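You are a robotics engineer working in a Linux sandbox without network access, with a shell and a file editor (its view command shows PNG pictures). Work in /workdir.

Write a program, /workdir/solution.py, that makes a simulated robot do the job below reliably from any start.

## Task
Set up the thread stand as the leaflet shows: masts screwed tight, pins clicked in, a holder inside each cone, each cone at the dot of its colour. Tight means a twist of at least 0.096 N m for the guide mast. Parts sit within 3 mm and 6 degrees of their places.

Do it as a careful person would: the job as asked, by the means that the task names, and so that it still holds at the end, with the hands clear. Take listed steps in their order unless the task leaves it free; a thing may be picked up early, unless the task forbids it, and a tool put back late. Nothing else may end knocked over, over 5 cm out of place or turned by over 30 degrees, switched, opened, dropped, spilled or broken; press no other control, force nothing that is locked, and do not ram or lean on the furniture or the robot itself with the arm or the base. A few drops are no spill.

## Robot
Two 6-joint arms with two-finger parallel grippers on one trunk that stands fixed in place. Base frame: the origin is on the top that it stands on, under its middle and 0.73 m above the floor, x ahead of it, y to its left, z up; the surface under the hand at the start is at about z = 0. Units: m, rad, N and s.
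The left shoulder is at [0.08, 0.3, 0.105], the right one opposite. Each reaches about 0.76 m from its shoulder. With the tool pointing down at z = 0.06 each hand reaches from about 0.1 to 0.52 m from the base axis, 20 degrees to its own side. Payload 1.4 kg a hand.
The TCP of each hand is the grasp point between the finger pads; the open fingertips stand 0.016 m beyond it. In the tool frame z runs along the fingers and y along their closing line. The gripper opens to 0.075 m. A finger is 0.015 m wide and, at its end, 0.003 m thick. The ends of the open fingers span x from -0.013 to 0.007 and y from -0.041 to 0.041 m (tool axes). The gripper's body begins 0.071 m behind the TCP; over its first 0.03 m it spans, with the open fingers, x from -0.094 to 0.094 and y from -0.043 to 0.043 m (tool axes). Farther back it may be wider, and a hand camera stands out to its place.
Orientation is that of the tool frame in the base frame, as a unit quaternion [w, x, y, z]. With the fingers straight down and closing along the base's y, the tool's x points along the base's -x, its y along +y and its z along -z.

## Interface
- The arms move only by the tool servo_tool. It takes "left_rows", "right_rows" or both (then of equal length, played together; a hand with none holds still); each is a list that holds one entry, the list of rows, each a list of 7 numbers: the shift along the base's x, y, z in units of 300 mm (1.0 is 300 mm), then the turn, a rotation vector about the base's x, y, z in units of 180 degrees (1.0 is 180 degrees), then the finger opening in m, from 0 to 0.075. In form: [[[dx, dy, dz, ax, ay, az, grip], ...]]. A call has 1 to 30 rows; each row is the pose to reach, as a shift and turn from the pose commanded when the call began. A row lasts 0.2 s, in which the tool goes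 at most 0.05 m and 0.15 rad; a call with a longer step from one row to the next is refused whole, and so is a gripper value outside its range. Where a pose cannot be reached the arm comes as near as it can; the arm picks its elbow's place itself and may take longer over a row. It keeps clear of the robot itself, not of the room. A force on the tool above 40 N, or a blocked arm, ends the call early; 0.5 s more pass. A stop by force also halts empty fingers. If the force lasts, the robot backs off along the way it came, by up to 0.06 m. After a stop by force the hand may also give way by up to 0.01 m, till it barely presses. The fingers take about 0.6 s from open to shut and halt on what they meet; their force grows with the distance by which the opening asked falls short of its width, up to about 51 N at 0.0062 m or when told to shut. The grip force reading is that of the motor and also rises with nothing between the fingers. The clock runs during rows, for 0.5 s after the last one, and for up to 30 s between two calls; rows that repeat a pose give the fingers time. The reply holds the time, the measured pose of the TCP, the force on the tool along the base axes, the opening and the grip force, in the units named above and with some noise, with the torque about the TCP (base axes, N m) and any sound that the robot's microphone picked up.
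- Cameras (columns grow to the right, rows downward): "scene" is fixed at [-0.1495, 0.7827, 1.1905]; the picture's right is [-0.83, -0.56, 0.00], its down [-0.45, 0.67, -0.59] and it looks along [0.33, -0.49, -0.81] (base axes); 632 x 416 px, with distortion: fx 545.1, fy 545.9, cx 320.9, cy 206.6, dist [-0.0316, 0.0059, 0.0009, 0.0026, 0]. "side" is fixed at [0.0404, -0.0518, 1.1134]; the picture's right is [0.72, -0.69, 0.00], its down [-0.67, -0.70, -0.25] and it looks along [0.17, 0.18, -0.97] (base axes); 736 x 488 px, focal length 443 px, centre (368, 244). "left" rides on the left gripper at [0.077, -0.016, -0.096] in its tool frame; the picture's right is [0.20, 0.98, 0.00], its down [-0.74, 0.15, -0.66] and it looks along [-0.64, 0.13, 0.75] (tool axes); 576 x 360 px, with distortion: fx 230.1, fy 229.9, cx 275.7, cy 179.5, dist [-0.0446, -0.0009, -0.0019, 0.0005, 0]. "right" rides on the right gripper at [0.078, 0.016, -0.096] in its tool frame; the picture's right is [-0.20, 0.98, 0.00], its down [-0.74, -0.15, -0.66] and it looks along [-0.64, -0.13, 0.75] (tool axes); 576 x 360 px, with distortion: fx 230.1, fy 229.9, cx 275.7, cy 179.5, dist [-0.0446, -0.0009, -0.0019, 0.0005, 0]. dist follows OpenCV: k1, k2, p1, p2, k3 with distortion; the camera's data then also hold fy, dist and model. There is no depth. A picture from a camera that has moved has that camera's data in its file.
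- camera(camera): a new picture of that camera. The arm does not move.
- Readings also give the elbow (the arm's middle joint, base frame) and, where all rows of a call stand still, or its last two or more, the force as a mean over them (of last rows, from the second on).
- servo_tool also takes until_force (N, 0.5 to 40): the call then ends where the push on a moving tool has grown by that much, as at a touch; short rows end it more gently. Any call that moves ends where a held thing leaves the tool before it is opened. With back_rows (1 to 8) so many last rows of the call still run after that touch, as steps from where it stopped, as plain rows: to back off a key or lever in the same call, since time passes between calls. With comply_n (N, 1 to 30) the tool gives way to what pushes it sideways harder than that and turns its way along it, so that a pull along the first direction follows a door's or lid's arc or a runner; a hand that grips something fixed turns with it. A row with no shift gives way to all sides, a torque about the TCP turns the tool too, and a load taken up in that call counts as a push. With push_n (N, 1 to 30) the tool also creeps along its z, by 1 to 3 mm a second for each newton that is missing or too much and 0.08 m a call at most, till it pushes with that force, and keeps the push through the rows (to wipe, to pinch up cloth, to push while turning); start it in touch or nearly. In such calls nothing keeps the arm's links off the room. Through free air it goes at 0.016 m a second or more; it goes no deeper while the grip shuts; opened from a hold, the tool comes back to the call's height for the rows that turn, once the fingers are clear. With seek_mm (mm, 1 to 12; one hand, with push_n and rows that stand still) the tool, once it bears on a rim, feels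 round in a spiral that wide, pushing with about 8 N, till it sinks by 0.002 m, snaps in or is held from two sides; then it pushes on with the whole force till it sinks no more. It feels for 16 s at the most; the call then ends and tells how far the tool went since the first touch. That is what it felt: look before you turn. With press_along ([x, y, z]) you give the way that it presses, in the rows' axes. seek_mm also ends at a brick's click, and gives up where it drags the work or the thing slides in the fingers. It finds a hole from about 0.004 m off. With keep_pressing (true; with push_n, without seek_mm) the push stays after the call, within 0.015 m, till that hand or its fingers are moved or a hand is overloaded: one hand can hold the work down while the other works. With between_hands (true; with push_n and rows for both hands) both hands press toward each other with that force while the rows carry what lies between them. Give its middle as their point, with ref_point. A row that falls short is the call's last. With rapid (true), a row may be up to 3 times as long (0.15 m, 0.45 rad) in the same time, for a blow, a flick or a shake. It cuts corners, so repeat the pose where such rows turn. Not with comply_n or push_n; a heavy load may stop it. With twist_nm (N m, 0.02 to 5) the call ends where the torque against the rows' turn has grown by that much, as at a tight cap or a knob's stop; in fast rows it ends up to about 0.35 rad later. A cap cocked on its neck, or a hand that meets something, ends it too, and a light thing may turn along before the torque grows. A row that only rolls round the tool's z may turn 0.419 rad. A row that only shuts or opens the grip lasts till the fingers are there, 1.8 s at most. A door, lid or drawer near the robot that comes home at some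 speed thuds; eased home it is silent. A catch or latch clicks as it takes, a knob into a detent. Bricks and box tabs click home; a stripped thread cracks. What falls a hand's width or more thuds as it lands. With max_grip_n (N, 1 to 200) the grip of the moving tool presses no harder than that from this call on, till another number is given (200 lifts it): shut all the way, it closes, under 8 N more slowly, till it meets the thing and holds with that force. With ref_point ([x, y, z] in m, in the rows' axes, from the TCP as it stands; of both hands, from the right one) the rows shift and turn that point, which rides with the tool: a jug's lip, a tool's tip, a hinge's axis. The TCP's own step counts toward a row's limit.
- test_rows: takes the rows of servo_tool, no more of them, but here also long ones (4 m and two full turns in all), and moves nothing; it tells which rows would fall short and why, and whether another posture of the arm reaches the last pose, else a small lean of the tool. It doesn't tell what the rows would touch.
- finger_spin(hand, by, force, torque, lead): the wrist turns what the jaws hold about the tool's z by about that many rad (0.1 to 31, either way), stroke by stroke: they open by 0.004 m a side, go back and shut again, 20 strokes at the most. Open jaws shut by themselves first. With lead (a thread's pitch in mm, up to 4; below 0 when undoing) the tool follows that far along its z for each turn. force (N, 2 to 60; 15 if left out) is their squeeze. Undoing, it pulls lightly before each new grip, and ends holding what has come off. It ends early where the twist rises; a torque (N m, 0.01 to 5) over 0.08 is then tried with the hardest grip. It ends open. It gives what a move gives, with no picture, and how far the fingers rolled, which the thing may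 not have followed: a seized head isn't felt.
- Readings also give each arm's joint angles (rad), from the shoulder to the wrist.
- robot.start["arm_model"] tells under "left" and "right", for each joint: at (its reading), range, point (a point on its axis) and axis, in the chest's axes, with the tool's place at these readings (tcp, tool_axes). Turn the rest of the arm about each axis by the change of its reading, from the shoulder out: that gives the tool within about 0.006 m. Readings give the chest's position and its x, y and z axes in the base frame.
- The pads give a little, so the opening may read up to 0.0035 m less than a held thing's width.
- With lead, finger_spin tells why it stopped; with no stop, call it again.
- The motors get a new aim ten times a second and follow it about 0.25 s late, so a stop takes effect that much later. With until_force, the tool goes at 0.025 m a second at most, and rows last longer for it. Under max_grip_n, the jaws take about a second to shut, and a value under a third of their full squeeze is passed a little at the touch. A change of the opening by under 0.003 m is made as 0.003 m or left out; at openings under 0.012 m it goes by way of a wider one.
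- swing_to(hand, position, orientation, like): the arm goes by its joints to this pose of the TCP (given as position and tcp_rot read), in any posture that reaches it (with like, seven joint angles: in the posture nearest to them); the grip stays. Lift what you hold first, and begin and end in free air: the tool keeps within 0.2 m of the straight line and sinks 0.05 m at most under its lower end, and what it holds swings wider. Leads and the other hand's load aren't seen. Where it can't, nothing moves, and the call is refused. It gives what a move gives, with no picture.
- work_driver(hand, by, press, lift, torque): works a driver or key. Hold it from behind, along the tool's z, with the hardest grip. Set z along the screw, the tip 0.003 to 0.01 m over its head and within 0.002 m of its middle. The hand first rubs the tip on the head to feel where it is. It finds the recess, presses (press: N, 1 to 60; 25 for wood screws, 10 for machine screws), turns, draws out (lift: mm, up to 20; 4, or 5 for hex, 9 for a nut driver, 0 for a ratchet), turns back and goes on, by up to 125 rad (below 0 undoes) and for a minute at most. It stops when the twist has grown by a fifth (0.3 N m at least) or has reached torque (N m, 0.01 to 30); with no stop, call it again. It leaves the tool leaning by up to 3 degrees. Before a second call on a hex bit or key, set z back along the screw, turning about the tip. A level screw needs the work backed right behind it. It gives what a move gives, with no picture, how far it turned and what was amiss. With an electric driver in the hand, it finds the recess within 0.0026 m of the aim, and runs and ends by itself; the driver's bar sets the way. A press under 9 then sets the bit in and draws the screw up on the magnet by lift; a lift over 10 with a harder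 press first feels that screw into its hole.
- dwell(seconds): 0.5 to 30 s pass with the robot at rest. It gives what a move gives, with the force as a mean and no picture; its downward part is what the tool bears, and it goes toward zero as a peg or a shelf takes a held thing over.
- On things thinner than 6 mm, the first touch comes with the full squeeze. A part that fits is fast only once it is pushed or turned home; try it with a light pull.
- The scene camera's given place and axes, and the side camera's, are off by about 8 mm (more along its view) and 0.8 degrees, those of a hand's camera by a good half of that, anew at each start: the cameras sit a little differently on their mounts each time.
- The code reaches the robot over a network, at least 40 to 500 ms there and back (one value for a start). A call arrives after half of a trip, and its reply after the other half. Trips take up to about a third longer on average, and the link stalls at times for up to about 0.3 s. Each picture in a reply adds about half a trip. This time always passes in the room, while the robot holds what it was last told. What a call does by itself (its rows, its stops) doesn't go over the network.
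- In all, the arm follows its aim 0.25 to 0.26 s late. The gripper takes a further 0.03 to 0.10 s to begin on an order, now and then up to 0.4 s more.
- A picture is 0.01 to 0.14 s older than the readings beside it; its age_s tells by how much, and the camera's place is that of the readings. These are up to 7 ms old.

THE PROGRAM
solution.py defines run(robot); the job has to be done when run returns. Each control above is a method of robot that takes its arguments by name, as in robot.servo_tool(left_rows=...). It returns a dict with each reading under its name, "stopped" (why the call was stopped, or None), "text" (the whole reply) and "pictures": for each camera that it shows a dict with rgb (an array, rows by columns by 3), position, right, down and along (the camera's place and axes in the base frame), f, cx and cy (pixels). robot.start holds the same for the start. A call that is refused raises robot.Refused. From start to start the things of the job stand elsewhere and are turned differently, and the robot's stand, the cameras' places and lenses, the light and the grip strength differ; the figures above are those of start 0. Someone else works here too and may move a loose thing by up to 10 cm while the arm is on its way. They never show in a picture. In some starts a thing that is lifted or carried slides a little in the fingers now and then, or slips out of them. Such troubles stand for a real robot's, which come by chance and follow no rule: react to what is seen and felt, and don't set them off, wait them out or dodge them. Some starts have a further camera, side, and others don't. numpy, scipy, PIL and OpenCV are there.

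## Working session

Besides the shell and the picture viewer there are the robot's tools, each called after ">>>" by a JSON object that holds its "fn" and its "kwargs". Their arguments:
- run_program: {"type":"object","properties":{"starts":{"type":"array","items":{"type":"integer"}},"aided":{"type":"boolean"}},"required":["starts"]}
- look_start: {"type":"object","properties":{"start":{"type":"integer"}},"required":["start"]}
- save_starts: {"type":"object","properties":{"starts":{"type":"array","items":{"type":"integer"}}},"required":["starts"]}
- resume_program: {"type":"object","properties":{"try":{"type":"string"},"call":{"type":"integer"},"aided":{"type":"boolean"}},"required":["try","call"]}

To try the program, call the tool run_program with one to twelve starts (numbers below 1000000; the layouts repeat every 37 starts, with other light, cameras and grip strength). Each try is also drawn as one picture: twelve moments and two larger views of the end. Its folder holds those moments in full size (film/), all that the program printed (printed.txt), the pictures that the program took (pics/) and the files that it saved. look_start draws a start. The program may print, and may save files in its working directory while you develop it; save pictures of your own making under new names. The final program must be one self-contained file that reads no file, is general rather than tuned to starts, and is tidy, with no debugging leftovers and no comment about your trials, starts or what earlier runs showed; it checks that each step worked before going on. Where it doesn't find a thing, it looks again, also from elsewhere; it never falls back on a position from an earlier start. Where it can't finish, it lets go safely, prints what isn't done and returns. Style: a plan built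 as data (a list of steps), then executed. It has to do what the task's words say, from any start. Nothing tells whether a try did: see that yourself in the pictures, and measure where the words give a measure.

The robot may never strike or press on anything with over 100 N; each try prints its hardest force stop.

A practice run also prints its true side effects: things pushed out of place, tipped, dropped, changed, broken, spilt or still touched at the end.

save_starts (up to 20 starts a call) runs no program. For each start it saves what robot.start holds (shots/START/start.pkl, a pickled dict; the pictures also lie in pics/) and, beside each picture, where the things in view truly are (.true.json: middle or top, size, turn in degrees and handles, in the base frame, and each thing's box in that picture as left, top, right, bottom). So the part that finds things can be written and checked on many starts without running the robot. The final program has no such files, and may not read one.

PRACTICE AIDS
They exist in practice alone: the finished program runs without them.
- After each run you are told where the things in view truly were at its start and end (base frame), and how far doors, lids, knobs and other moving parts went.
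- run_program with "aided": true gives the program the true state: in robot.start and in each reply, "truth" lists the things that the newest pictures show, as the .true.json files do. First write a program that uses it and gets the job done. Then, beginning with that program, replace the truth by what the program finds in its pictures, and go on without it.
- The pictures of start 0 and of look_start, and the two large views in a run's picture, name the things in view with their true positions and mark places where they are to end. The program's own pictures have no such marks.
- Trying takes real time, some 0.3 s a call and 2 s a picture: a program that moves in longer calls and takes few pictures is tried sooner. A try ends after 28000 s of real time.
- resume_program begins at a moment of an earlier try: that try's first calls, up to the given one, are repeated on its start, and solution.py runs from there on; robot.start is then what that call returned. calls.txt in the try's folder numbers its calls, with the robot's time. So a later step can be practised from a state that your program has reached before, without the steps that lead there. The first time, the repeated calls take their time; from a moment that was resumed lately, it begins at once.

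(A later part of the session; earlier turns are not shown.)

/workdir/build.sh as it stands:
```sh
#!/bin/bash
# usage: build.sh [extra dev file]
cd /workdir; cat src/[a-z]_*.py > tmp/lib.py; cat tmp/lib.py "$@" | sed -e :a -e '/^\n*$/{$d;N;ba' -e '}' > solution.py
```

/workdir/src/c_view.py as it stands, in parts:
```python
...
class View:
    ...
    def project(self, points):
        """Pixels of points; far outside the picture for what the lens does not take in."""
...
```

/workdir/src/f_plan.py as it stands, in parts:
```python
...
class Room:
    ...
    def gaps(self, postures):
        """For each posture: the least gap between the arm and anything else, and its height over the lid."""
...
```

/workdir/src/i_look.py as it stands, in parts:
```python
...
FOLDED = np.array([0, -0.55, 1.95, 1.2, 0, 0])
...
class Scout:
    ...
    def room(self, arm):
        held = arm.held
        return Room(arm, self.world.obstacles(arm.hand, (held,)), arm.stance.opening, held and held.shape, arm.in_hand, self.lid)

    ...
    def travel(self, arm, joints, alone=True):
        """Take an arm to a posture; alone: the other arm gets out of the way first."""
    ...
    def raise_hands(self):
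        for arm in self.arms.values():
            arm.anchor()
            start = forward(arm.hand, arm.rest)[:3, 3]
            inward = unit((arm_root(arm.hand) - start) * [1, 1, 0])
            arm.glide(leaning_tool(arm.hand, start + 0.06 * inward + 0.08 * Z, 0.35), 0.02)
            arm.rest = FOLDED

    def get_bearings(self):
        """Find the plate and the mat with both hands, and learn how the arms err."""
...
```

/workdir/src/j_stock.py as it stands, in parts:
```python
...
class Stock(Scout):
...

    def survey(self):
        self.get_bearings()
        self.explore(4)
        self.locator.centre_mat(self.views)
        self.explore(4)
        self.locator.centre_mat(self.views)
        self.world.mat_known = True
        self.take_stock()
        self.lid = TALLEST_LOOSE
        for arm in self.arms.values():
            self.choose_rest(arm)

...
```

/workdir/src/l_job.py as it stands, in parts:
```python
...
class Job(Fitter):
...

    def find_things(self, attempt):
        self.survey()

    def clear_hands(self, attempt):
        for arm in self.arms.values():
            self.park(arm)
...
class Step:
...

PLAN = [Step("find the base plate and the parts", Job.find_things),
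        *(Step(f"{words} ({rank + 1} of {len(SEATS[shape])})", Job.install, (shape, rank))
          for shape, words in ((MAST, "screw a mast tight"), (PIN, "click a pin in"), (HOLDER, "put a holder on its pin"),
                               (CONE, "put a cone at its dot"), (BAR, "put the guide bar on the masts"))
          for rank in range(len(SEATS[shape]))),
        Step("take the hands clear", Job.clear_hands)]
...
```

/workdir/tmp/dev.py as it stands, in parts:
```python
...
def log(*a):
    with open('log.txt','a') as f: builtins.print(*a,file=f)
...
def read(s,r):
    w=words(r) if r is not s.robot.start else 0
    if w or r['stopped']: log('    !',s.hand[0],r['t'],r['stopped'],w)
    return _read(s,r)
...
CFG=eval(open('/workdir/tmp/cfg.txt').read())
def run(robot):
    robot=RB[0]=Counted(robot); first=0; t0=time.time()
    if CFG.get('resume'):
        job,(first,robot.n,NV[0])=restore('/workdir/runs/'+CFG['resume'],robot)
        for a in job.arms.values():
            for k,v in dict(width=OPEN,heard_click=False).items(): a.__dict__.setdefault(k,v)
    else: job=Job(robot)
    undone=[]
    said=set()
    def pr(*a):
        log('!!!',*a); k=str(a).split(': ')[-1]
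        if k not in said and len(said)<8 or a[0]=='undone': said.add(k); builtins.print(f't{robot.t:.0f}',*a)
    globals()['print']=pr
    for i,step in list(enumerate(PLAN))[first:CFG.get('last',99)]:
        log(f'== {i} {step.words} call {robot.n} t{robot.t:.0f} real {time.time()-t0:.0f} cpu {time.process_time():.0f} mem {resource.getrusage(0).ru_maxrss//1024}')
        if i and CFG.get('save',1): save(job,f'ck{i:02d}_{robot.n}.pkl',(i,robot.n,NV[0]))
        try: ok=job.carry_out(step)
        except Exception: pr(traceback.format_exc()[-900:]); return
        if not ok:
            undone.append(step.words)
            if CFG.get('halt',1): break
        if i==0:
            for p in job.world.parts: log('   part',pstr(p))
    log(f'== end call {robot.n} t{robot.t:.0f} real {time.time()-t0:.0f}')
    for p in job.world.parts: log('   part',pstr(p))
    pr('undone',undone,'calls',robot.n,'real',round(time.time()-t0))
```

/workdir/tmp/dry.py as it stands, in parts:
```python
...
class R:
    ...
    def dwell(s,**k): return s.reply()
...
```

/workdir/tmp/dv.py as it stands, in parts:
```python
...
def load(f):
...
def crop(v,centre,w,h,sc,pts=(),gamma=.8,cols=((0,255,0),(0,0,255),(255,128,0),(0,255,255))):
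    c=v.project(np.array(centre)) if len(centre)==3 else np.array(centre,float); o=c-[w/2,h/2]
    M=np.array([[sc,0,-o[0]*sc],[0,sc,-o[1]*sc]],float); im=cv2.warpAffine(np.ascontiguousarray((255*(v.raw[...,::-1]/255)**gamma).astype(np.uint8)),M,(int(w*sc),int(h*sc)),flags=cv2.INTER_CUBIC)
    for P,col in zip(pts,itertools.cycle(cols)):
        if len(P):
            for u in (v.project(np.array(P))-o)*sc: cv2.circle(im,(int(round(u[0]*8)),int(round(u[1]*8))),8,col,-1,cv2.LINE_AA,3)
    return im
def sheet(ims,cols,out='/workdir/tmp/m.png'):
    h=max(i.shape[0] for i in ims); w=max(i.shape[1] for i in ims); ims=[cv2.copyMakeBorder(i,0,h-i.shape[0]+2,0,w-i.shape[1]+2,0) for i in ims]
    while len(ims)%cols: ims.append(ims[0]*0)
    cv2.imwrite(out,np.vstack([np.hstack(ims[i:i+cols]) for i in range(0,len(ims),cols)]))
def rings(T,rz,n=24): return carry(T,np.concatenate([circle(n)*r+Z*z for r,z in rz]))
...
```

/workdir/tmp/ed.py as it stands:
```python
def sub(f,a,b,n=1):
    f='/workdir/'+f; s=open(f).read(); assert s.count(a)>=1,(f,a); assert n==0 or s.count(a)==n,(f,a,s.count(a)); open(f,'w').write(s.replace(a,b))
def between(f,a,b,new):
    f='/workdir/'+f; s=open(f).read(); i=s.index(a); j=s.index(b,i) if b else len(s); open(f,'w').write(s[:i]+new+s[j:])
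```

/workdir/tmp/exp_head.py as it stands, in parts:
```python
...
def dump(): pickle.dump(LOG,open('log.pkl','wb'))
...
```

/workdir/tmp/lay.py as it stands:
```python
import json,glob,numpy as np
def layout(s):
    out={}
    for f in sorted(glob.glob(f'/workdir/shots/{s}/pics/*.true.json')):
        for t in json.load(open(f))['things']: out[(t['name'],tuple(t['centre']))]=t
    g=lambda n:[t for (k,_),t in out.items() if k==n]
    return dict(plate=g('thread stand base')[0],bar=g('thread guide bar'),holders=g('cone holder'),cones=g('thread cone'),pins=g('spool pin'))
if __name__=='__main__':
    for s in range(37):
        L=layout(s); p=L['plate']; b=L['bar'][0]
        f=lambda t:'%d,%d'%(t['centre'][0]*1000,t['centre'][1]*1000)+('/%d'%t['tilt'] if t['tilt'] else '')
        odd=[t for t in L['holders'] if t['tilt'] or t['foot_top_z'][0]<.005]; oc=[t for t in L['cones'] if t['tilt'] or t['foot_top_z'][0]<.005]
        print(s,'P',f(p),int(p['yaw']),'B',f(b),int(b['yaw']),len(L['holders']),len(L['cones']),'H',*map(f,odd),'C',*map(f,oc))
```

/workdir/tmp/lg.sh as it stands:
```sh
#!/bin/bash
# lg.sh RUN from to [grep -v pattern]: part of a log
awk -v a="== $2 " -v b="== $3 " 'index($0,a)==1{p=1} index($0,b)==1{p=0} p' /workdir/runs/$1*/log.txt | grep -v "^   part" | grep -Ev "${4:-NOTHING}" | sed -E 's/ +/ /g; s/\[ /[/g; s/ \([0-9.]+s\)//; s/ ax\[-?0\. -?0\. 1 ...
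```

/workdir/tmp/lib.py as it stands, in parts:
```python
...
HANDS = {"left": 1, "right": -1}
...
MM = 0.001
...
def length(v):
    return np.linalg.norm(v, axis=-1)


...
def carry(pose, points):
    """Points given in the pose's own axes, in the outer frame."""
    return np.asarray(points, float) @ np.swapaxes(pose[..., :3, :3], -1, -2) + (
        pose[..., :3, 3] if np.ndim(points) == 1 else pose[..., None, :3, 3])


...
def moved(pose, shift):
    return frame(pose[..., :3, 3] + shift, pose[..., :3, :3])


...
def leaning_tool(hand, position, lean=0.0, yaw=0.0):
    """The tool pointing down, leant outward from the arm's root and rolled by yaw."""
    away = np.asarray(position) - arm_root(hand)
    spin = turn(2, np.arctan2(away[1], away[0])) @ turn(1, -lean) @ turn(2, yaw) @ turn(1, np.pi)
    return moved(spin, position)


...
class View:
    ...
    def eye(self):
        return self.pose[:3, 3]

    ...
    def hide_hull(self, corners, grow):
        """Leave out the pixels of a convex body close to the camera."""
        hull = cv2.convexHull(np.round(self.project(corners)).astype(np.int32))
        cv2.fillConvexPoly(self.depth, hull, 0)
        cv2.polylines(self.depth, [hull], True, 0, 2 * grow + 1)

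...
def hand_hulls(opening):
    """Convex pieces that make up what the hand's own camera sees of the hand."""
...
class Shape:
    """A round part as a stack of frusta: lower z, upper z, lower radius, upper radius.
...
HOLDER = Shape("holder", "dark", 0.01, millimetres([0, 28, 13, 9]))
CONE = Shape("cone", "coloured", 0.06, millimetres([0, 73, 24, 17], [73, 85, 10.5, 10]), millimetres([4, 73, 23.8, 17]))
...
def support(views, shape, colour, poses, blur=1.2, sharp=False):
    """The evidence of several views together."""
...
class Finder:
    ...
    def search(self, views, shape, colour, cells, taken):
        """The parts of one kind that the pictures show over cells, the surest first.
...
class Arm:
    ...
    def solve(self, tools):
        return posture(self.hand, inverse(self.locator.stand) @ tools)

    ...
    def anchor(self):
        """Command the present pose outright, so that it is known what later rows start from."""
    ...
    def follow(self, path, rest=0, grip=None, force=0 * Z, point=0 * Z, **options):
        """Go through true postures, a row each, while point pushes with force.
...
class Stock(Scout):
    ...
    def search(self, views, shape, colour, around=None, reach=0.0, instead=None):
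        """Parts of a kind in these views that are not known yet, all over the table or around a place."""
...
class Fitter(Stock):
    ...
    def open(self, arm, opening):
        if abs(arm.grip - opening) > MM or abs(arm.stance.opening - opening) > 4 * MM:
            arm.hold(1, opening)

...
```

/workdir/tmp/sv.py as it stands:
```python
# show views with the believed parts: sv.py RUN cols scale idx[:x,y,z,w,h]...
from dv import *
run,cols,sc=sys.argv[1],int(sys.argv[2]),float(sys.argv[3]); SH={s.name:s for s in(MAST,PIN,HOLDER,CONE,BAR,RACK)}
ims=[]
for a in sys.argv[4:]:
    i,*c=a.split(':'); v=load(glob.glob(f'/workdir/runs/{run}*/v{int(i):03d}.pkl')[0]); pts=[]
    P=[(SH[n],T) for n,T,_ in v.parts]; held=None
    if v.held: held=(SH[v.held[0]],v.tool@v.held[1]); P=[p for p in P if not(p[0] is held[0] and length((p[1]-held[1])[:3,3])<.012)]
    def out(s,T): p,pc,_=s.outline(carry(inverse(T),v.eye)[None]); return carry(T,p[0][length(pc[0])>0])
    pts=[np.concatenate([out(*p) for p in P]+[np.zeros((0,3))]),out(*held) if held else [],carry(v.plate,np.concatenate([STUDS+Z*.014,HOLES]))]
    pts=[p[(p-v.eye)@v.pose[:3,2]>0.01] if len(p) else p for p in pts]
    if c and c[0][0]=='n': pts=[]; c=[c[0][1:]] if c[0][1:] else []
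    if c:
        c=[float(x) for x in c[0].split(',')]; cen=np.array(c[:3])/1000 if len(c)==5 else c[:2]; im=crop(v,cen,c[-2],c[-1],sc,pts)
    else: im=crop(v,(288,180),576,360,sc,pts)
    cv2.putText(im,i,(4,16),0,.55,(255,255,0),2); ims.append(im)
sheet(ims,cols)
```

```bash
cd /workdir && tmp/lg.sh 032_start57 9 10 | head -48
```

```text
== 9 put a holder on its pin (2 of 5) call 361 t910 real 1731 cpu 92
 first_leg -> left lean 20 at [0. 0. 20.] to [301.9 145.8 27. ] goal
 [361 t910] inspect holder[258.2 -173. 9. ] s0.72
 v55 l t919 eye [195 -50 172] doubt 2>1.8 plate 12/27 mat 183/211 
 refind -> True holder[257.7 -173.4 9. ] s0.72
 inspect -> 1 holder[257.7 -173.4 9. ] s1.00
 first_leg -> left lean 20 at [0. 0. 20.] to [301.8 145.8 27. ] goal
 [363 t919] pick left holder[257.7 -173.4 9. ] s1.00
 v56 l t922 eye [214 -58 126] doubt 2>1.7 plate 19/36 mat 136/170 
 watch -> holder[258.3 -173.8 9. ] s1.00
 v57 l t924 eye [217 -67 98] doubt 2>1.9 plate 9/15 mat 78/119 
 watch -> holder[258.7 -173.6 9. ] s1.00
 settle -> 2.7
 close -> w 24.1 of 20.3
 pick -> foot[0.9 0. 18.5] ax[-33.8 0. -94.1] w24.1
 [372 t932] put left
 [373 t938] regard foot[0.9 0. 18.5] ax[-33.8 0. -94.1] w24.1
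 v58 l t938 eye [206 209 178] doubt 2>1.5 plate 147/192 mat 114/157 
 truth: held believed [-10.4 -67.8 83.4] holder[-10. -68. 84.]t1 pin[-12. -68. 22.]t0
 regard -> foot[1.9 0.1 18.2] ax[-33.6 0.1 -94.2] w24.1
 peck foot [-14.1 -65.8 55.5] aim [-11.9 -68. 52. ] F [-0.9, -1.2, 6.4]
 peck foot [-13. -69.9 55.4] aim [-10.6 -69.4 51.5] F [0.2, -1.1, 6.7]
 peck foot [-10.4 -68.9 55.4] aim [-9.6 -68.1 51.4] F [0.9, -0.1, 7.2]
 peck foot [-11.4 -65. 55.4] aim [-10.8 -67. 51.4] F [1.6, -0.9, 8.5]
 peck foot [-11.4 -67.7 55.3] aim [-11.2 -68.3 51.4] F [-0.8, -0.1, 7.2]
 peck foot [-14. -66.6 55.2] aim [-13.1 -68.6 51.3] F [1.0, -1.7, 8.7]
 peck foot [-11.2 -73. 55. ] aim [-9.2 -72.6 51.2] F [0.0, -1.4, 7.8]
 peck foot [-8.1 -71.1 53.7] aim [-7.5 -71. 51. ] F [0.5, 0.9, 7.5]
 peck foot [-12.4 -66.7 54. ] aim [-7.8 -67.5 49.7] F [2.1, -0.1, 9.2]
 peck foot [-7.5 -67.9 53.5] aim [-5.8 -68. 50. ] F [1.0, 1.3, 7.2]
 peck foot [-16.4 -68.3 54.5] aim [-13. -69. 49.5] F [0.8, -1.1, 9.1]
 peck foot [-7.5 -71.2 52.6] aim [-7.8 -70.9 50.5] F [-0.9, -0.7, 7.1]
 glide foot [-8.1 -69.2 47.9] aim [-7.2 -71.1 45.6] F [0.0, -0.6, 7.0]
 glide foot [-4.7 -73.7 32.4] aim [-7.6 -70.8 35.9] F [0.7, -0.4, 2.4]
 glide foot [-3.8 -74.1 16.8] aim [-8.4 -70.3 20.4] F [-0.4, -0.3, 2.4]
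 glide foot [-3.7 -74.6 8. ] aim [-9.1 -69.8 4.8] F [0.8, 2.2, 10.4]
 glide foot [-3.5 -73.7 7.6] aim [-9.5 -69.6 -2.5] F [-0.9, 1.5, 15.8]
 peck foot [-3.9 -75.2 7.6] aim [-10.6 -68.1 3.6] F [0.2, 0.5, 11.5]
 peck foot [-3.2 -74.2 7.3] aim [-14.6 -64.5 3.6] F [-0.8, 1.0, 12.2]
 peck foot [-3.9 -75.4 6.9] aim [-16.5 -62.6 3.3] F [-0.7, 0.8, 13.1]
 peck foot [-2.8 -74.1 6.6] aim [-16.5 -62.6 2.9] F [0.0, 2.1, 14.5]
 peck foot [-3.7 -75.3 6.3] aim [-16.5 -62.6 2.6] F [-2.1, 1.0, 13.2]
 peck foot [-3.2 -74.8 6. ] aim [-16.5 -62.6 2.3] F [-0.7, 2.4, 14.3]
 peck foot [-2.7 -74.4 5.8] aim [-16.5 -62.6 2. ] F [-0.6, 2.7, 14.1]
 peck foot [-4.3 -76.6 5.7] aim [-16.5 -62.6 1.8] F [-1.2, -1.5, 14.5]
 peck foot [-2.6 -75.2 5.1] aim [-16.5 -62.6 1.7] F [0.5, 2.0, 14.1]
 peck foot [-1.8 -74.2 4.9] aim [-16.5 -62.6 1.1] F [-1.4, 1.6, 14.0]
 peck foot [-1.6 -74.6 4.7] aim [-16.5 -62.6 0.9] F [-1.4, -0.4, 13.4]
```

```bash
cd /workdir && tmp/lg.sh 032_start57 9 13 "peck foot|glide foot" | grep -E "truth|!!!|regard ->|v[0-9]+ l" | head -30; tmp/lg.sh 032_start42 9 10 "glide foot" | head -60 | tail -46 | cut -c1-110
```

```text
 v55 l t919 eye [195 -50 172] doubt 2>1.8 plate 12/27 mat 183/211 
 v56 l t922 eye [214 -58 126] doubt 2>1.7 plate 19/36 mat 136/170 
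 v57 l t924 eye [217 -67 98] doubt 2>1.9 plate 9/15 mat 78/119 
 v58 l t938 eye [206 209 178] doubt 2>1.5 plate 147/192 mat 114/157 
 truth: held believed [-10.4 -67.8 83.4] holder[-10. -68. 84.]t1 pin[-12. -68. 22.]t0
 regard -> foot[1.9 0.1 18.2] ax[-33.6 0.1 -94.2] w24.1
!!! put a holder on its pin (2 of 5): the holder does not find its seat
 v59 l t1010 eye [209 210 178] doubt 2>1.5 plate 139/193 mat 82/148 
 truth: held believed [-11.5 -69.1 82.8] holder[-6. -73. 82.]t25 pin[-14. -66. 22.]t5
 regard -> foot[4.2 -1.1 18. ] ax[-34.2 0.7 -94. ] w24.1
!!! put a holder on its pin (2 of 5): the holder does not find its seat
 v60 l t1092 eye [210 209 176] doubt 2>1.4 plate 146/191 mat 104/140 
 truth: held believed [-11.4 -68.4 81.2] holder[-8. -72. 81.]t31 pin[-13. -66. 22.]t5
 regard -> foot[3.4 -1.2 18.2] ax[-33.9 0.8 -94.1] w24.1
!!! put a holder on its pin (2 of 5): the holder does not find its seat
 v61 l t1165 eye [210 210 177] doubt 1>1.3 plate 143/196 mat 90/150 
 truth: held believed [-11.5 -69.5 82.3] holder[-7. -73. 83.]t33 pin[-14. -66. 22.]t6
 regard -> foot[3.1 -1.3 18.3] ax[-33.9 0.9 -94.1] w24.1
!!! put a holder on its pin (2 of 5): the holder does not find its seat
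 v62 l t1247 eye [209 210 178] doubt 1>1.3 plate 152/198 mat 106/147 
 truth: held believed [-10.7 -69.4 83.2] holder[-7. -76. 84.]t38 pin[-14. -66. 22.]t5
 regard -> foot[2.6 -1.4 18.5] ax[-33.8 1.3 -94.1] w24.4
!!! put a holder on its pin (2 of 5): the holder does not find its seat
 v63 l t1314 eye [209 209 178] doubt 1>1.4 plate 142/193 mat 77/142 
 truth: held believed [-10.9 -67.7 83.5] holder[-6. -75. 84.]t41 pin[-13. -66. 22.]t6
 regard -> foot[2.7 -1.4 18.4] ax[-33.8 1.3 -94.1] w24.4
!!! put a holder on its pin (2 of 5): the holder does not find its seat
 v64 l t1365 eye [213 144 178] doubt 1>1.4 plate 135/180 mat 151/217 
 truth: held believed [-8.5 -4. 80.6] holder[-4. -11. 81.]t41 pin[-12. 0. 22.]t0
 regard -> foot[2.5 -1.5 18.5] ax[-33.9 1.5 -94.1] w24.4
 pick -> foot[0.5 0. 21. ] ax[-17.7 0. -98.4] w23.9
 [427 t1113] put left
 [428 t1118] regard foot[0.5 0. 21. ] ax[-17.7 0. -98.4] w23.9
 v67 l t1118 eye [181 199 201] doubt 1>1.1 plate 200/236 mat 215/238 
 truth: held believed [-14.3 67.7 83.7] holder[-14. 67. 87.]t1 pin[-12. 68. 22.]t0
 regard -> foot[-3.5 0.2 21.3] ax[-16. 0.2 -98.7] w23.9
 peck foot [-12.3 70.7 52.3] aim [-11.9 68. 52. ] F [-1.1, -1.5, 4.4]
 peck foot [-10.5 66.8 52.2] aim [-11.4 66.4 47.9] F [1.7, -0.1, 9.0]
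 peck foot [-13.8 65.8 52.3] aim [-13. 67.1 48.2] F [-1.1, 0.6, 7.6]
 peck foot [-11.3 69.8 52.1] aim [-12.2 68.5 48.3] F [-2.0, -1.7, 6.4]
 peck foot [-13.8 68.7 51.7] aim [-13.5 67.7 48.1] F [0.4, 0.6, 7.6]
 peck foot [-12.8 65.1 52.2] aim [-11.7 66.7 47.7] F [1.5, -1.0, 8.6]
 peck foot [-11.1 69.9 51.7] aim [-11.1 68.2 48.2] F [0.6, -1.0, 6.4]
 peck foot [-8.7 65.5 51.9] aim [-8.4 66.6 47.7] F [2.9, -0.5, 9.1]
 peck foot [-11. 69.6 51.3] aim [-11.4 67.7 47.9] F [1.9, -0.7, 9.3]
 peck foot [-16.3 68.7 49.7] aim [-15.7 69.2 47.3] F [1.6, -0.4, 7.9]
 peck foot [-10.6 66. 50.2] aim [-11.4 67.1 45.2] F [2.0, -0.4, 10.0]
 peck foot [-7.5 69.7 50.8] aim [-8.4 68.7 46.2] F [1.0, -2.7, 10.4]
 peck foot [-15.6 72.1 47.9] aim [-15.8 71. 46.8] F [1.5, -0.9, 7.3]
 peck foot [-19.9 72.6 3.7] aim [-12.3 67.3 -0.1] F [0.6, 1.2, 9.4]
 peck foot [-20.7 71.2 3.5] aim [-8.3 65. -0.3] F [1.6, 0.8, 11.0]
!!! put a holder on its pin (2 of 5): the holder does not find its seat
 [452 t1168] put left
 [453 t1169] regard foot[-3.5 0.2 21.3] ax[-16. 0.2 -98.7] w23.9
 v68 l t1169 eye [181 201 202] doubt 1>1.0 plate 197/232 mat 207/231 
 truth: held believed [-12.4 69.5 83.3] holder[-21. 74. 84.]t38 pin[-10. 66. 22.]t5
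 regard -> foot[-2.5 0.4 21.2] ax[-15.9 0.4 -98.7] w23.9
 peck foot [-10.7 68.3 50.5] aim [-11.9 68. 52. ] F [0.0, 1.3, 3.0]
 peck foot [-13.7 66.3 47.3] aim [-13.5 68.1 44.9] F [2.4, 0.2, 7.0]
 peck foot [-19.7 73.1 4.9] aim [-11.9 69. 1. ] F [1.8, -1.5, 9.5]
 peck foot [-19.5 73.6 4.6] aim [-7.8 66.6 0.9] F [-0.5, 1.5, 9.3]
 peck foot [-20.4 71.7 4.5] aim [-6.6 63.9 0.6] F [-1.2, 3.1, 7.3]
 peck foot [-19.6 73.2 4.4] aim [-6.6 63.3 0.5] F [-1.2, -2.1, 9.9]
 peck foot [-21.7 69.7 4.3] aim [-6.6 63.3 0.4] F [0.0, 0.7, 10.7]
 peck foot [-20.8 71. 4.3] aim [-6.6 63.3 0.3] F [-2.5, -0.1, 9.4]
 peck foot [-20. 72.5 4.3] aim [-6.6 63.3 0.3] F [-1.6, -0.3, 9.2]
 peck foot [-19.6 73.2 4. ] aim [-6.6 63.3 0.3] F [0.1, -1.3, 11.4]
 peck foot [-19.7 73. 4.2] aim [-6.6 63.3 0. ] F [2.1, 0.3, 11.3]
 peck foot [-21.2 71.6 3.9] aim [-6.6 63.3 0.2] F [0.7, -0.1, 9.6]
 peck foot [-19. 74.6 3.8] aim [-6.6 63.3 -0.1] F [0.3, 0.0, 10.3]
 peck foot [-20.3 72.3 3.7] aim [-6.6 63.3 -0.2] F [1.2, 0.3, 9.7]
 peck foot [-20.8 71.7 3.5] aim [-6.6 63.3 -0.3] F [-1.4, -0.5, 9.6]
!!! put a holder on its pin (2 of 5): the holder does not find its seat
 [476 t1216] put left
 [477 t1218] regard foot[-2.5 0.4 21.2] ax[-15.9 0.4 -98.7] w23.9
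 v69 l t1218 eye [181 199 203] doubt 1>1.0 plate 197/237 mat 212/232 
```

```bash
cd /workdir/tmp && cat > /tmp/p.py <<'E'
from ed import *
sub('tmp/dev.py',"    for i,step in list(enumerate(PLAN))","    if CFG.get('exp'):\n        exec(open('/workdir/tmp/'+CFG['exp']).read(),globals()); return experiment(job)\n    for i,step in list(enumerate(PLAN))")
sub('src/j_stock.py','''    def survey(self):
        self.get_bearings()
''','''    def survey(self):
''')
sub('src/l_job.py','''    def find_things(self, attempt):
        self.survey()
''','''    def get_ready(self, attempt):
        self.raise_hands()

    def find_plate(self, attempt):
        self.get_bearings()

    def find_parts(self, attempt):
        self.survey()
''')
sub('src/l_job.py','''PLAN = [Step("find the base plate and the parts", Job.find_things),''','''PLAN = [Step("find the base plate and the parts", Job.find_things),''')
sub('src/l_job.py','''    def get_ready(self, attempt):
        self.raise_hands()

    def find_plate(self, attempt):
        self.get_bearings()

    def find_parts(self, attempt):
        self.survey()
''','''    def find_things(self, attempt):
        self.raise_hands()
        self.get_bearings()
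        self.survey()
''')
sub('src/i_look.py','''        for arm in self.arms.values():
            arm.anchor()
            start =''','''        for arm in [arm for arm in self.arms.values() if arm.rest is not FOLDED]:
            arm.anchor()
            start =''')
E
PYTHONPATH=. python3 /tmp/p.py
cat > x1.py <<'E'
def experiment(job):
    rng=np.random.default_rng(1); lo=job.locator; OUT=[]
    for hand,(y,ln,yaw) in [('left',(0.0,0.35,0.3)),('right',(0.03,0.15,-0.5))]:
        arm=job.arms[hand]; job.open(arm,0.03)
        p=carry(lo.plate,[-0.06,y,0.10]); T=leaning_tool(hand,p,ln,yaw); job.travel(arm,arm.solve(T)); F=np.array([0,0,.024])
        log(hand,'q',np.round(arm.joints,2),'dq/dz',(arm.solve(moved(T,-.01*Z))-arm.solve(T))*1000,'lag',arm.lag*1000)
        def loop(G,top,levels,wig,dwell):
            q=lambda z:arm.solve(moved(G,z*MM*Z)); here=arm.solve(moved(arm.tool,top*MM*Z*.8))
            way=np.sign(q(0)-q(10)); way[[0,4,5]]=1; w=way*wig*1e-3; w[1:4]*=0.0
            return np.array([here]+[q(top)-w]*dwell*(wig>0)+[q(top)-w/2]*(wig>0)+[q(top)]*dwell+[q(z) for z in levels])
        V={'cur':(12,[8.5,5,2.5,0],0,2),'wig':(12,[8.5,5,2.5,0],20,2),'wigfast':(14,[7,0],20,2),'wiglong':(24,[18,12,6,0],20,2),'wigslow':(12,np.arange(10.5,-.1,-1.5),20,2),'wig12':(12,[8,4,0],12,1),'wig35':(16,[12,8,4,0],35,2)}
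        for name,v in V.items():
            E=[]
            for k in range(8):
                G=moved(T,np.r_[rng.uniform(-2,2,2)*MM,0]); q0=arm.solve(G)
                arm.follow(loop(G,*v)); E.append(np.r_[carry(arm.tool,F)-carry(G,F),arm.joints-q0]*1000)
            E=np.array(E)[1:]; OUT.append((hand,name,E)); log(hand,name,'mean',E.mean(0),'sd',np.round(E.std(0,ddof=1),2).tolist())
    pickle.dump(OUT,open('out.pkl','wb'))
E
echo "dict(resume='032_start50/ck08_339.pkl',exp='x1.py')" > cfg.txt; cd ..; ./build.sh tmp/dev.py
```

```text
(no output)
```

>>> {"fn": "resume_program", "kwargs": {"try": "032_start50", "call": 339, "aided": true}}

```text
start 50: the program crashed; ended at 1000 s after 64 calls; force stops 0; side effects: none; picture: runs/033_start50/film.png
truly, at the start (base frame, m): thread stand base middle [0.29, 0.09, 0.025], turned -90.0 degrees; cone holder middle [0.255, -0.165, 0.023], turned -173.0 degrees; thread cone middle [0.514, 0.374, 0.052], turned 93.0 degrees; cone holder middle [0.104, -0.131, 0.014], turned -89.0 degrees; thread cone middle [0.224, 0.438, 0.052], turned -92.0 degrees; cone holder middle [0.192, -0.283, 0.023], turned -11.0 degrees; thread cone middle [0.269, 0.325, 0.052], turned 127.0 degrees; cone holder middle [0.319, -0.177, 0.023], turned 103.0 degrees; thread cone middle [0.501, 0.501, 0.052], turned -137.0 degrees; cone holder middle [0.347, -0.233, 0.023], turned 146.0 degrees; thread cone middle [0.35, 0.405, 0.052], turned -90.0 degrees; thread guide bar middle [0.41, 0.09, 0.021], turned -90.0 degrees; spool pin middle [0.44, -0.135, 0.043], turned -90.0 degrees; spool pin middle [0.44, -0.18, 0.043], turned -90.0 degrees; spool pin middle [0.44, -0.225, 0.043], turned -90.0 degrees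; spool pin middle [0.44, -0.27, 0.043], turned -90.0 degrees
truly, at the end (base frame, m): thread stand base middle [0.29, 0.09, 0.025], turned -90.0 degrees; cone holder middle [0.255, -0.165, 0.023], turned -173.0 degrees; thread cone middle [0.514, 0.374, 0.052], turned 93.0 degrees; cone holder middle [0.104, -0.131, 0.014], turned -89.0 degrees; thread cone middle [0.224, 0.438, 0.052], turned -92.0 degrees; cone holder middle [0.192, -0.283, 0.023], turned -11.0 degrees; thread cone middle [0.269, 0.325, 0.052], turned 127.0 degrees; cone holder middle [0.319, -0.177, 0.023], turned 103.0 degrees; thread cone middle [0.501, 0.501, 0.052], turned -137.0 degrees; cone holder middle [0.347, -0.233, 0.023], turned 146.0 degrees; thread cone middle [0.35, 0.405, 0.052], turned -90.0 degrees; thread guide bar middle [0.41, 0.09, 0.021], turned -90.0 degrees; spool pin middle [0.278, 0.226, 0.049], turned -1.0 degrees; spool pin middle [0.278, 0.158, 0.049], turned -91.0 degrees; spool pin middle [0.278, 0.09, 0.049], turned -75.0 degrees; spool pin middle [0.278, 0.022, 0.049], turned -135.0 degrees
  r = _umath_linalg.det(a, signature=signature)
Traceback (most recent call last):
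  File "solution.py", line 2508, in run
    exec(open('/workdir/tmp/'+CFG['exp']).read(),globals()); return experiment(job)
                                                                    ~~~~~~~~~~^^^^^
  File "<string>", line 16, in experiment
  File "<string>", line 18, in follow
  File "solution.py", line 1551, in follow
    reply = self.send(np.r_[aims, np.tile(aims[-1], (rest, 1))], grip, **options)
  File "solution.py", line 1492, in send
    step = twist(poses[-1], pose)
  File "solution.py", line 73, in twist
    spin = Rotation.from_matrix(end[..., :3, :3] @ np.swapaxes(start[..., :3, :3], -1, -2))
  File "scipy/spatial/transform/_rotation.pyx", line 1159, in scipy.spatial.transform._rotation.Rotation.from_matrix
numpy.linalg.LinAlgError: SVD did not converge
```

```bash
cd /workdir && cat runs/033_start50/log.txt | cut -c1-200
```

```text
left q [-0.8 -0.2  2.   1.  -0.   0.3] dq/dz [ -0.5   0.6  39.2 -39.8   0.2   0.4] lag [ 6.3 10.1 20.9 17.8 15.  12.8]
left cur mean [-0.5  1.9 -2.4  3.1 -0.7  8.9 -2.3  0.1 -0. ] sd [1.91, 1.84, 0.98, 4.09, 2.86, 5.25, 4.75, 9.73, 5.68]
left wig mean [ 0.8  3.  -2.8  4.3 -1.1 10.7 -3.5  8.2  4.7] sd [0.45, 0.45, 0.74, 2.03, 1.8, 2.79, 2.43, 2.18, 3.19]
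left wigfast mean [-0.2  3.9 -3.4  4.4  1.3  9.5  2.6  7.6  4. ] sd [0.78, 0.76, 0.73, 2.98, 4.85, 4.26, 6.54, 3.1, 3.57]
left wiglong mean [-0.1  3.9 -3.5  5.5  1.9  9.7  2.2  6.2  3.8] sd [0.55, 0.46, 0.73, 1.17, 2.43, 3.95, 2.89, 1.18, 2.24]
left wigslow mean [ 1.2  2.7 -2.9  4.2  1.9  8.2 -3.1  8.7  4. ] sd [0.52, 0.27, 0.46, 1.4, 2.27, 2.83, 2.81, 2.18, 2.33]
left wig12 mean [ 0.4  3.  -2.2  4.5  0.7  6.2  1.7  6.3  4.5] sd [0.53, 0.53, 1.08, 1.16, 3.98, 2.64, 2.06, 1.19, 1.97]
left wig35 mean [ 0.4  3.5 -2.4  5.6 -1.7  9.4  0.1  6.2  3.1] sd [0.43, 0.66, 1.24, 2.74, 5.21, 1.78, 0.86, 2.52, 2.26]
right q [ 1.1  0.9  0.5  1.5  0.  -0.4] dq/dz [  0.2 -47.5 131.7 -84.2  -0.   -0.2] lag [ 3.3 18.4 17.  17.6 12.4 15.1]
```

```bash
cd /workdir/tmp; python3 sv.py 032_start57 3 3 58:n290,170,150,130 59:n290,170,150,130 64:n290,170,150,130 58:290,170,150,130 59:290,170,150,130 64:290,170,150,130
```

```text
(no output)
```

View /workdir/tmp/m.png

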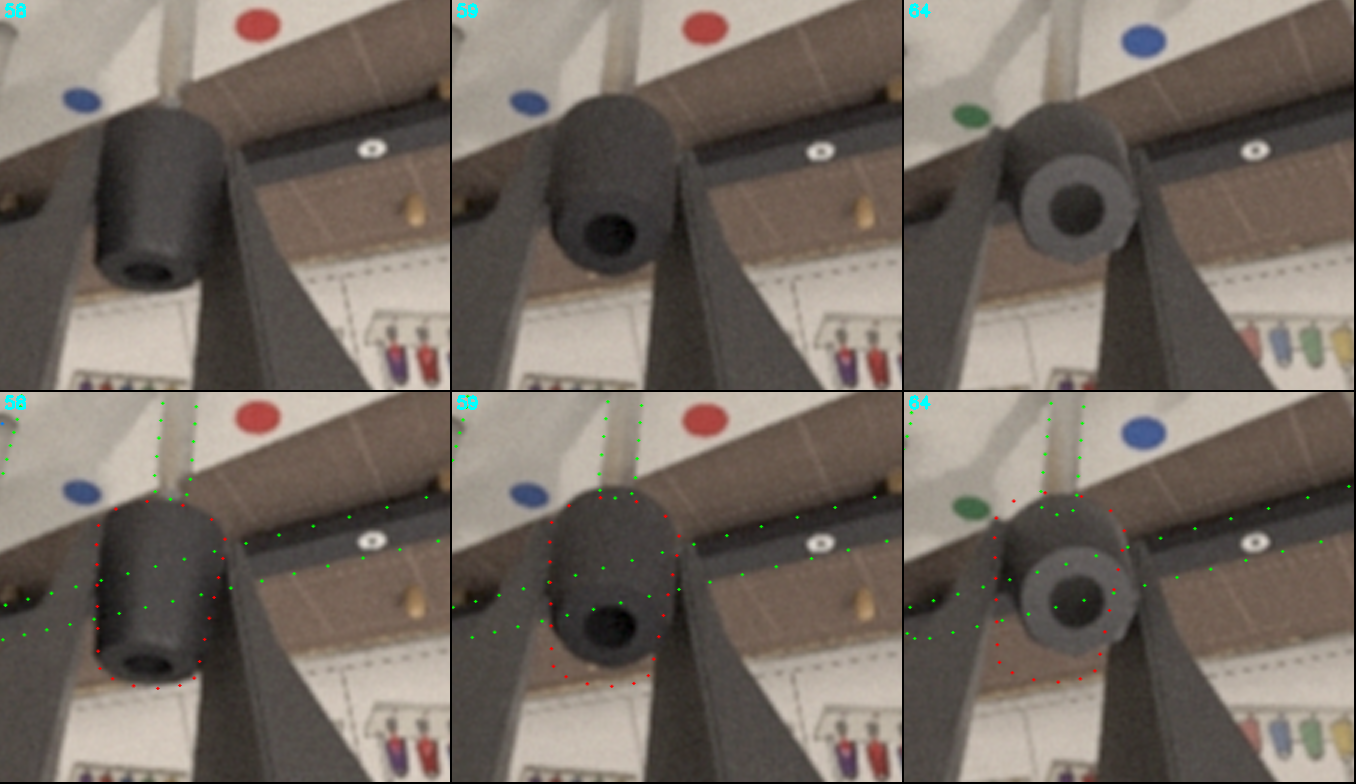

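```bash
cd /workdir/tmp && python3 hs.py 032 cone | cut -c1-120; grep -A1 "regard foot" ../runs/032_start62/log.txt | grep " v" | awk '{print $1}' | tr '\n' ' '
```

```text
42 l z9 foot 31.4,52.8 ax-57 w38.4 T-B -0.4,0.1,1.7 t1 reg 26.9,0.7,55.7 ax-54 n 1
42 l z24 foot 38.9,-22.6 ax-86 w38.5 T-B -0.2,0.6,1.0 t94 reg 34.2,0.0,-27.8 ax-78 n 0
42 l z33 foot 52.8,27.5 ax-91 w35.8 T-B -2.6,2.4,-3.6 t1 reg 53.2,0.3,31.6 ax-89 n 1
42 l z9 foot 31.5,53.0 ax-56 w37.9 T-B -1.1,0.2,2.9 t2 reg 25.8,1.0,58.7 ax-48 n 1
50 l z9 foot -17.8,62.9 ax26 w37.6 T-B -0.2,-0.9,2.6 t0 reg -20.2,0.6,62.2 ax28 n 1
50 l z10 foot 13.3,60.9 ax-31 w37.6 T-B -3.3,4.6,2.4 t3 reg 11.1,0.9,61.8 ax-23 z2 22.2 n 2
50 l z9 foot 14.7,61.6 ax-31 w37.6 T-B -0.3,0.7,2.0 t3 reg 10.6,-0.9,63.1 ax-23 z2 28.1 n 7
50 l z9 foot 17.7,60.8 ax-32 w37.6 T-B -0.4,-0.1,1.6 t1 reg 13.3,0.1,62.1 ax-30 z2 23.6 n 2
50 l z11 foot 31.6,54.2 ax-57 w37.4 T-B -3.0,-0.6,1.2 t2 reg 28.7,0.5,56.1 ax-53 n 1
57 l z9 foot -3.9,61.2 ax1 w37.7 n 0
62 l z10 foot 17.3,62.5 ax-30 w37.4 T-B -0.2,0.3,0.8 t3 reg 14.5,0.9,63.3 ax-28 z2 53.0 n 10
62 l z9 foot 17.3,61.3 ax-32 w37.9 T-B 0.6,0.3,1.7 t1 reg 12.0,1.3,62.9 ax-25 z2 27.1 n 4
62 l z70 n 0
62 l z9 foot 16.7,61.7 ax-32 w37.8 T-B -0.6,1.6,0.9 t0 reg 14.1,1.1,62.7 ax-31 n 1
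62 l z9 foot 31.0,52.6 ax-57 w37.7 T-B -2.2,0.1,-0.3 t0 reg 29.7,0.4,49.6 ax-49 z2 5.0 n 13
73 l z9 foot 16.4,59.2 ax-32 w38.1 T-B -0.9,1.3,2.3 t1 reg 12.4,1.2,60.7 ax-26 z2 27.1 n 5
73 l z9 foot 6.9,62.8 ax-17 w37.4 T-B 0.2,-0.7,1.0 t1 reg 1.2,0.5,63.4 ax-10 z2 27.7 n 7
73 l z0 foot 10.1,62.5 ax-19 w37.6 T-B 0.2,1.0,1.1 t1 reg 7.4,1.1,62.6 ax-18 n 1
73 l z10 foot 27.7,55.0 ax-51 w37.4 T-B -0.2,0.6,-1.7 t1 reg 26.9,0.8,55.6 ax-50 z2 24.0 n 2
v24 v30 v36 v37 v41 v45 v49 v79 v84 v89 v94 v99 v104 v113 v118 v124 v125 
```

```bash
cd /workdir/tmp && grep -B3 -A1 "regard foot" ../runs/032_start73/log.txt | grep " v" | awk '{print $1}' | tr '\n' ' '; python3 sv.py 032_start62 3 2.4 99:290,170,190,190 104:290,170,190,190 118:290,170,190,190 99:n290,170,190,190 104:n290,170,190,190 118:n290,170,190,190
```

```text
v20 v26 v27 v33 v37 v41 v45 v49 v54 v59 v64 v78 v83 v101 v107 v112 v117 v123 v124 
```

View /workdir/tmp/m.png

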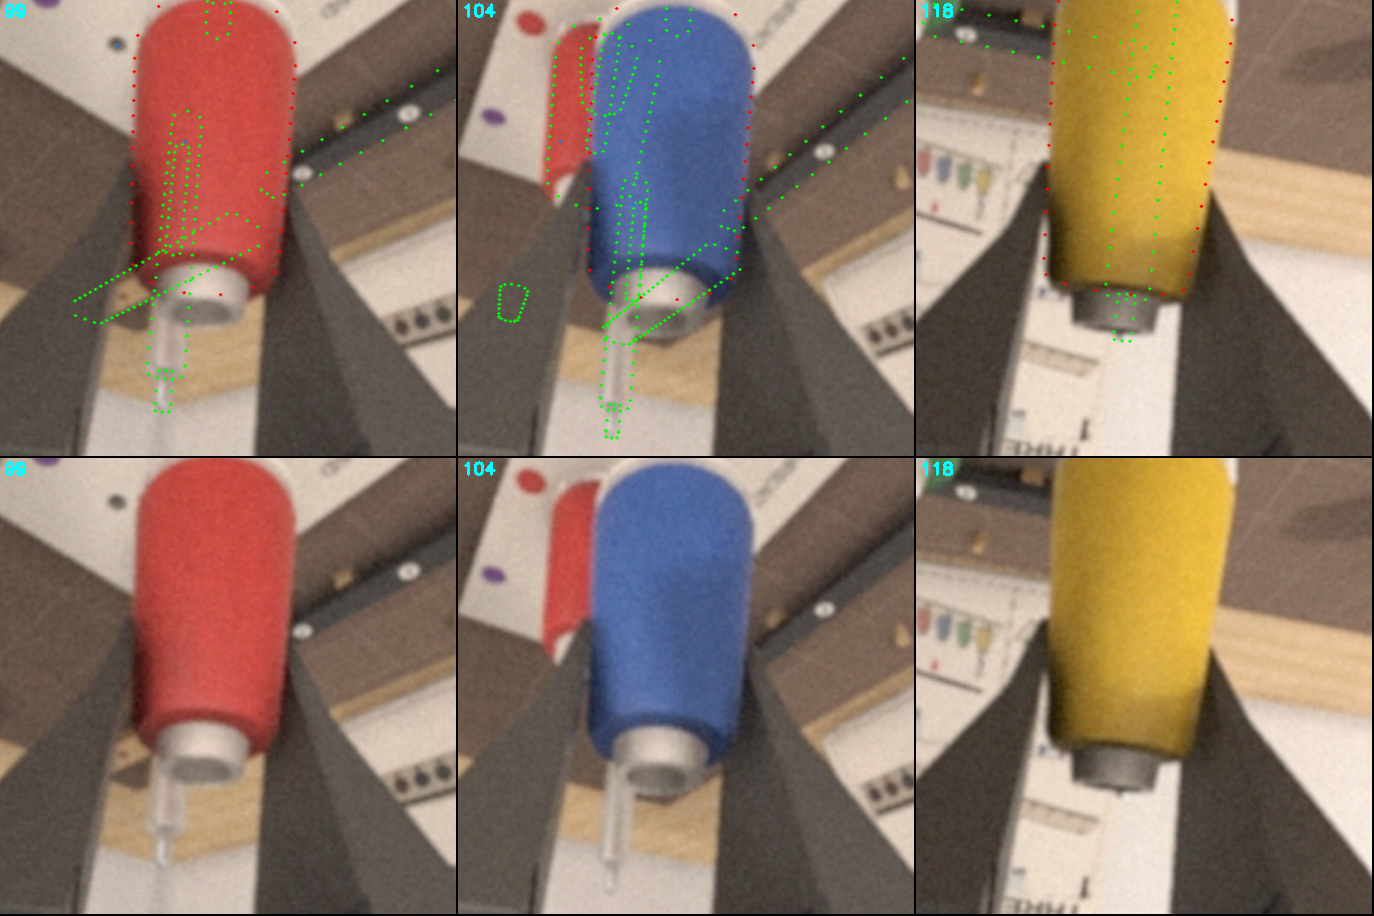

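```bash
cd /workdir/tmp && cat > c1.py <<'E'
from dv import *
from scipy.optimize import minimize
import lib
def groups(kind):
    out=[]
    for d in sorted(glob.glob('/workdir/runs/032*/log.txt')):
        L=open(d).read().split('\n')
        for i,l in enumerate(L):
            m=re.search(r'\] pick \w+ '+kind+r'\[(.*?)\] ax\[(.*?)\]',l)
            if m and float(m[2].split()[2])>99.5:
                vs=[int(x.split()[0][1:]) for x in L[i-5:i+6] if x.startswith('  v')]
                out.append((d[:-7],vs,np.array(m[1].split(),float)/1000))
    return out
kind=sys.argv[1]; S0={'cone':CONE,'holder':HOLDER}[kind]; R=[]
for d,vs,p in groups(kind):
    V=[load(f'{d}v{i:03d}.pkl') for i in vs]
    n,T,col=min([q for q in V[-1].parts if q[0]==kind],key=lambda q:length(q[1][:3,3]-p))
    # unhide the part itself
    for v in V:
        v.depth[:]=0; v.depth[3:-3,3:-3]=9
        for hull in hand_hulls(v.opening): v.hide_hull(carry(v.tool,hull),4)
    d0=(S0.drawn if S0.drawn is not None else S0.frusta)[0]
    def f(x):
        s=Shape('x',S0.finish,0,S0.frusta,(d0+x[:4]*MM)[None]); g,i,_=support(V,s,col,moved(T,np.r_[x[4:6]*MM,0])[None],1.0,True)[:,0]; return -(g-.25*i)
    best=min((minimize(f,np.r_[a,0,b,0,0,0],method='Nelder-Mead',options=dict(initial_simplex=np.r_[a,0,b,0,0,0]+np.r_[np.zeros((1,6)),np.eye(6)],xatol=.03,fatol=.05)) for a,b in([(4,-1),(0,0)] if kind=='cone' else [(0,0)])),key=lambda r:r.fun)
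    R.append(np.r_[d0*1000+best.x[:4],best.x[4:]]); print(d[-3:],len(V),R[-1],round(-f(np.zeros(6))),round(-best.fun))
print(np.median(R,0),np.std(R,0))
E
python3 c1.py cone | tail -12; python3 c1.py holder | tail -8
```

```text
50/ 3 [ 8.3 75.4 23.1 15.6  0.1  0.5] 31 138
50/ 3 [ 4.6 72.9 25.2 19.4  0.8 -2.3] -26 35
57/ 3 [ 9.4 75.4 22.  16.4 -1.2 -0.4] 30 135
62/ 3 [10.4 73.8 22.7 15.9 -4.2  1.7] -39 0
62/ 3 [ 5.7 74.5 23.2 16.7 -0.4 -0.2] 180 212
62/ 3 [ 5.2 73.7 23.4 15.7  0.1 -0.1] 144 230
62/ 3 [ 8.2 74.1 23.6 17.  -0.2  0.1] 77 213
73/ 3 [ 6.8 75.2 22.2 16.7 -1.5  0.2] 32 194
73/ 3 [ 9.2 77.5 22.9 16.  -0.7 -0.2] 70 155
73/ 3 [ 0.9 76.3 23.1 15.4  0.   0. ] -37 87
73/ 3 [ 6.5 70.9 21.7 17.1 -3.7  2.1] 109 216
[ 6.8 74.6 23.  16.4 -0.4 -0. ] [2.5 1.6 0.8 0.9 1.3 1. ]
62/ 3 [ 2.  27.8 12.5  9.2 -1.1 -0.6] 57 80
73/ 3 [-0.5 26.6 12.9  9.2  0.2 -0.2] 35 49
73/ 3 [ 1.6 28.6 12.4  9.  -0.7  0.3] 51 86
73/ 3 [ 1.  26.2 13.2  9.2 -0.1  0.6] 66 94
73/ 3 [ 0.4 27.7 12.6  9.5 -0.3  0.5] -14 -12
73/ 3 [ 1.3 26.8 13.5  8.6 -0.5 -0.1] 67 84
73/ 3 [ 1.7 27.5 12.9  9.5 -0.6  0.1] 64 82
[ 1.6 27.5 12.9  9.2 -0.1  0.1] [1.2 1.  0.7 0.6 0.6 0.4]
```

```bash
cd /workdir/tmp && cat > c2.py <<'E'
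from dv import *
ims=[]
for run,i in [('032_start50',86),('032_start50',97),('032_start62',100)]:
  best=None
  for j in range(i-3,i+12):
    try: v=load(f'/workdir/runs/{run}/v{j:03d}.pkl')
    except: continue
    if v.held: continue
    for n,T,c in v.parts:
        if n=='cone' and abs(T[2,3]-.027)<.003:
            u=v.project(carry(T,Z*.04)); d=length(carry(T,Z*.04)-v.eye); el=(v.eye[2]-.067)/d
            if 100<u[0]<470 and 70<u[1]<250 and (best is None or d+.2*el<best[0]): best=(d+.2*el,v,T,j,d,el)
  if best:
    _,v,T,j,d,el=best; print(run,j,d,el)
    ims.append(crop(v,carry(T,Z*.04),130,170,3.4,[rings(T,[(.024,0),(.023,.008),(.0165,.074),(.010,.085)],40)]))
sheet(ims,3)
E
python3 c2.py
```

```text
032_start50 97 0.1863969716654949 0.7088544498647775
032_start50 102 0.17890708611511008 0.5521701815173061
032_start62 105 0.1883307675406924 0.7597449913138532
```

View /workdir/tmp/m.png

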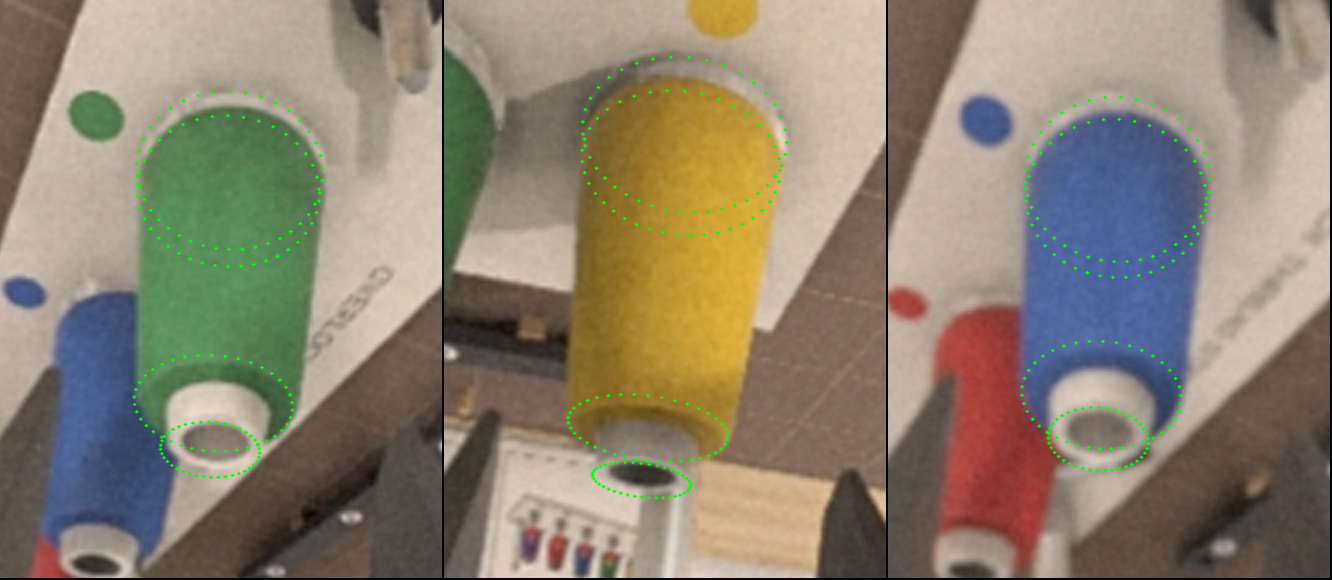

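```bash
cd /workdir/tmp && cat > x2.py <<'E'
def experiment(job):
    rng=np.random.default_rng(1); lo=job.locator; OUT=[]
    for hand in HANDS:
        arm=job.arms[hand]; job.open(arm,0.03)
        for place in range(3):
            for _ in range(99):
                p=np.r_[rng.uniform(.15,.33),HANDS[hand]*rng.uniform(0.0,.3),.15]; T=leaning_tool(hand,p,rng.uniform(.3,.7),rng.uniform(-.6,.6)); q0=arm.solve(T)
                if arm.room(q0)>.2 and job.room(arm).gaps(q0[None])[0,0]>.04: break
            job.travel(arm,q0)
            for k in range(16):
                q=q0+rng.choice([-1,1],6)*rng.uniform(.0,.035,6); n=rng.choice([1,3,8]); a=arm.joints; s=arm.stance.q
                arm.follow(np.linspace(a,q,n+1)[1:]); q1=arm.stance.q; arm.read(job.robot.dwell(seconds=1.0)) if k%2 else 0
                OUT.append((hand,place,n,q-a,q1-s,arm.aim-arm.bias-q1,arm.stance.q-q1 if k%2 else np.nan*q1,q1))
    pickle.dump(OUT,open('out.pkl','wb'))
E
echo "dict(resume='032_start50/ck08_339.pkl',exp='x2.py')" > cfg.txt; cd ..; ./build.sh tmp/dev.py
```

```text
(no output)
```

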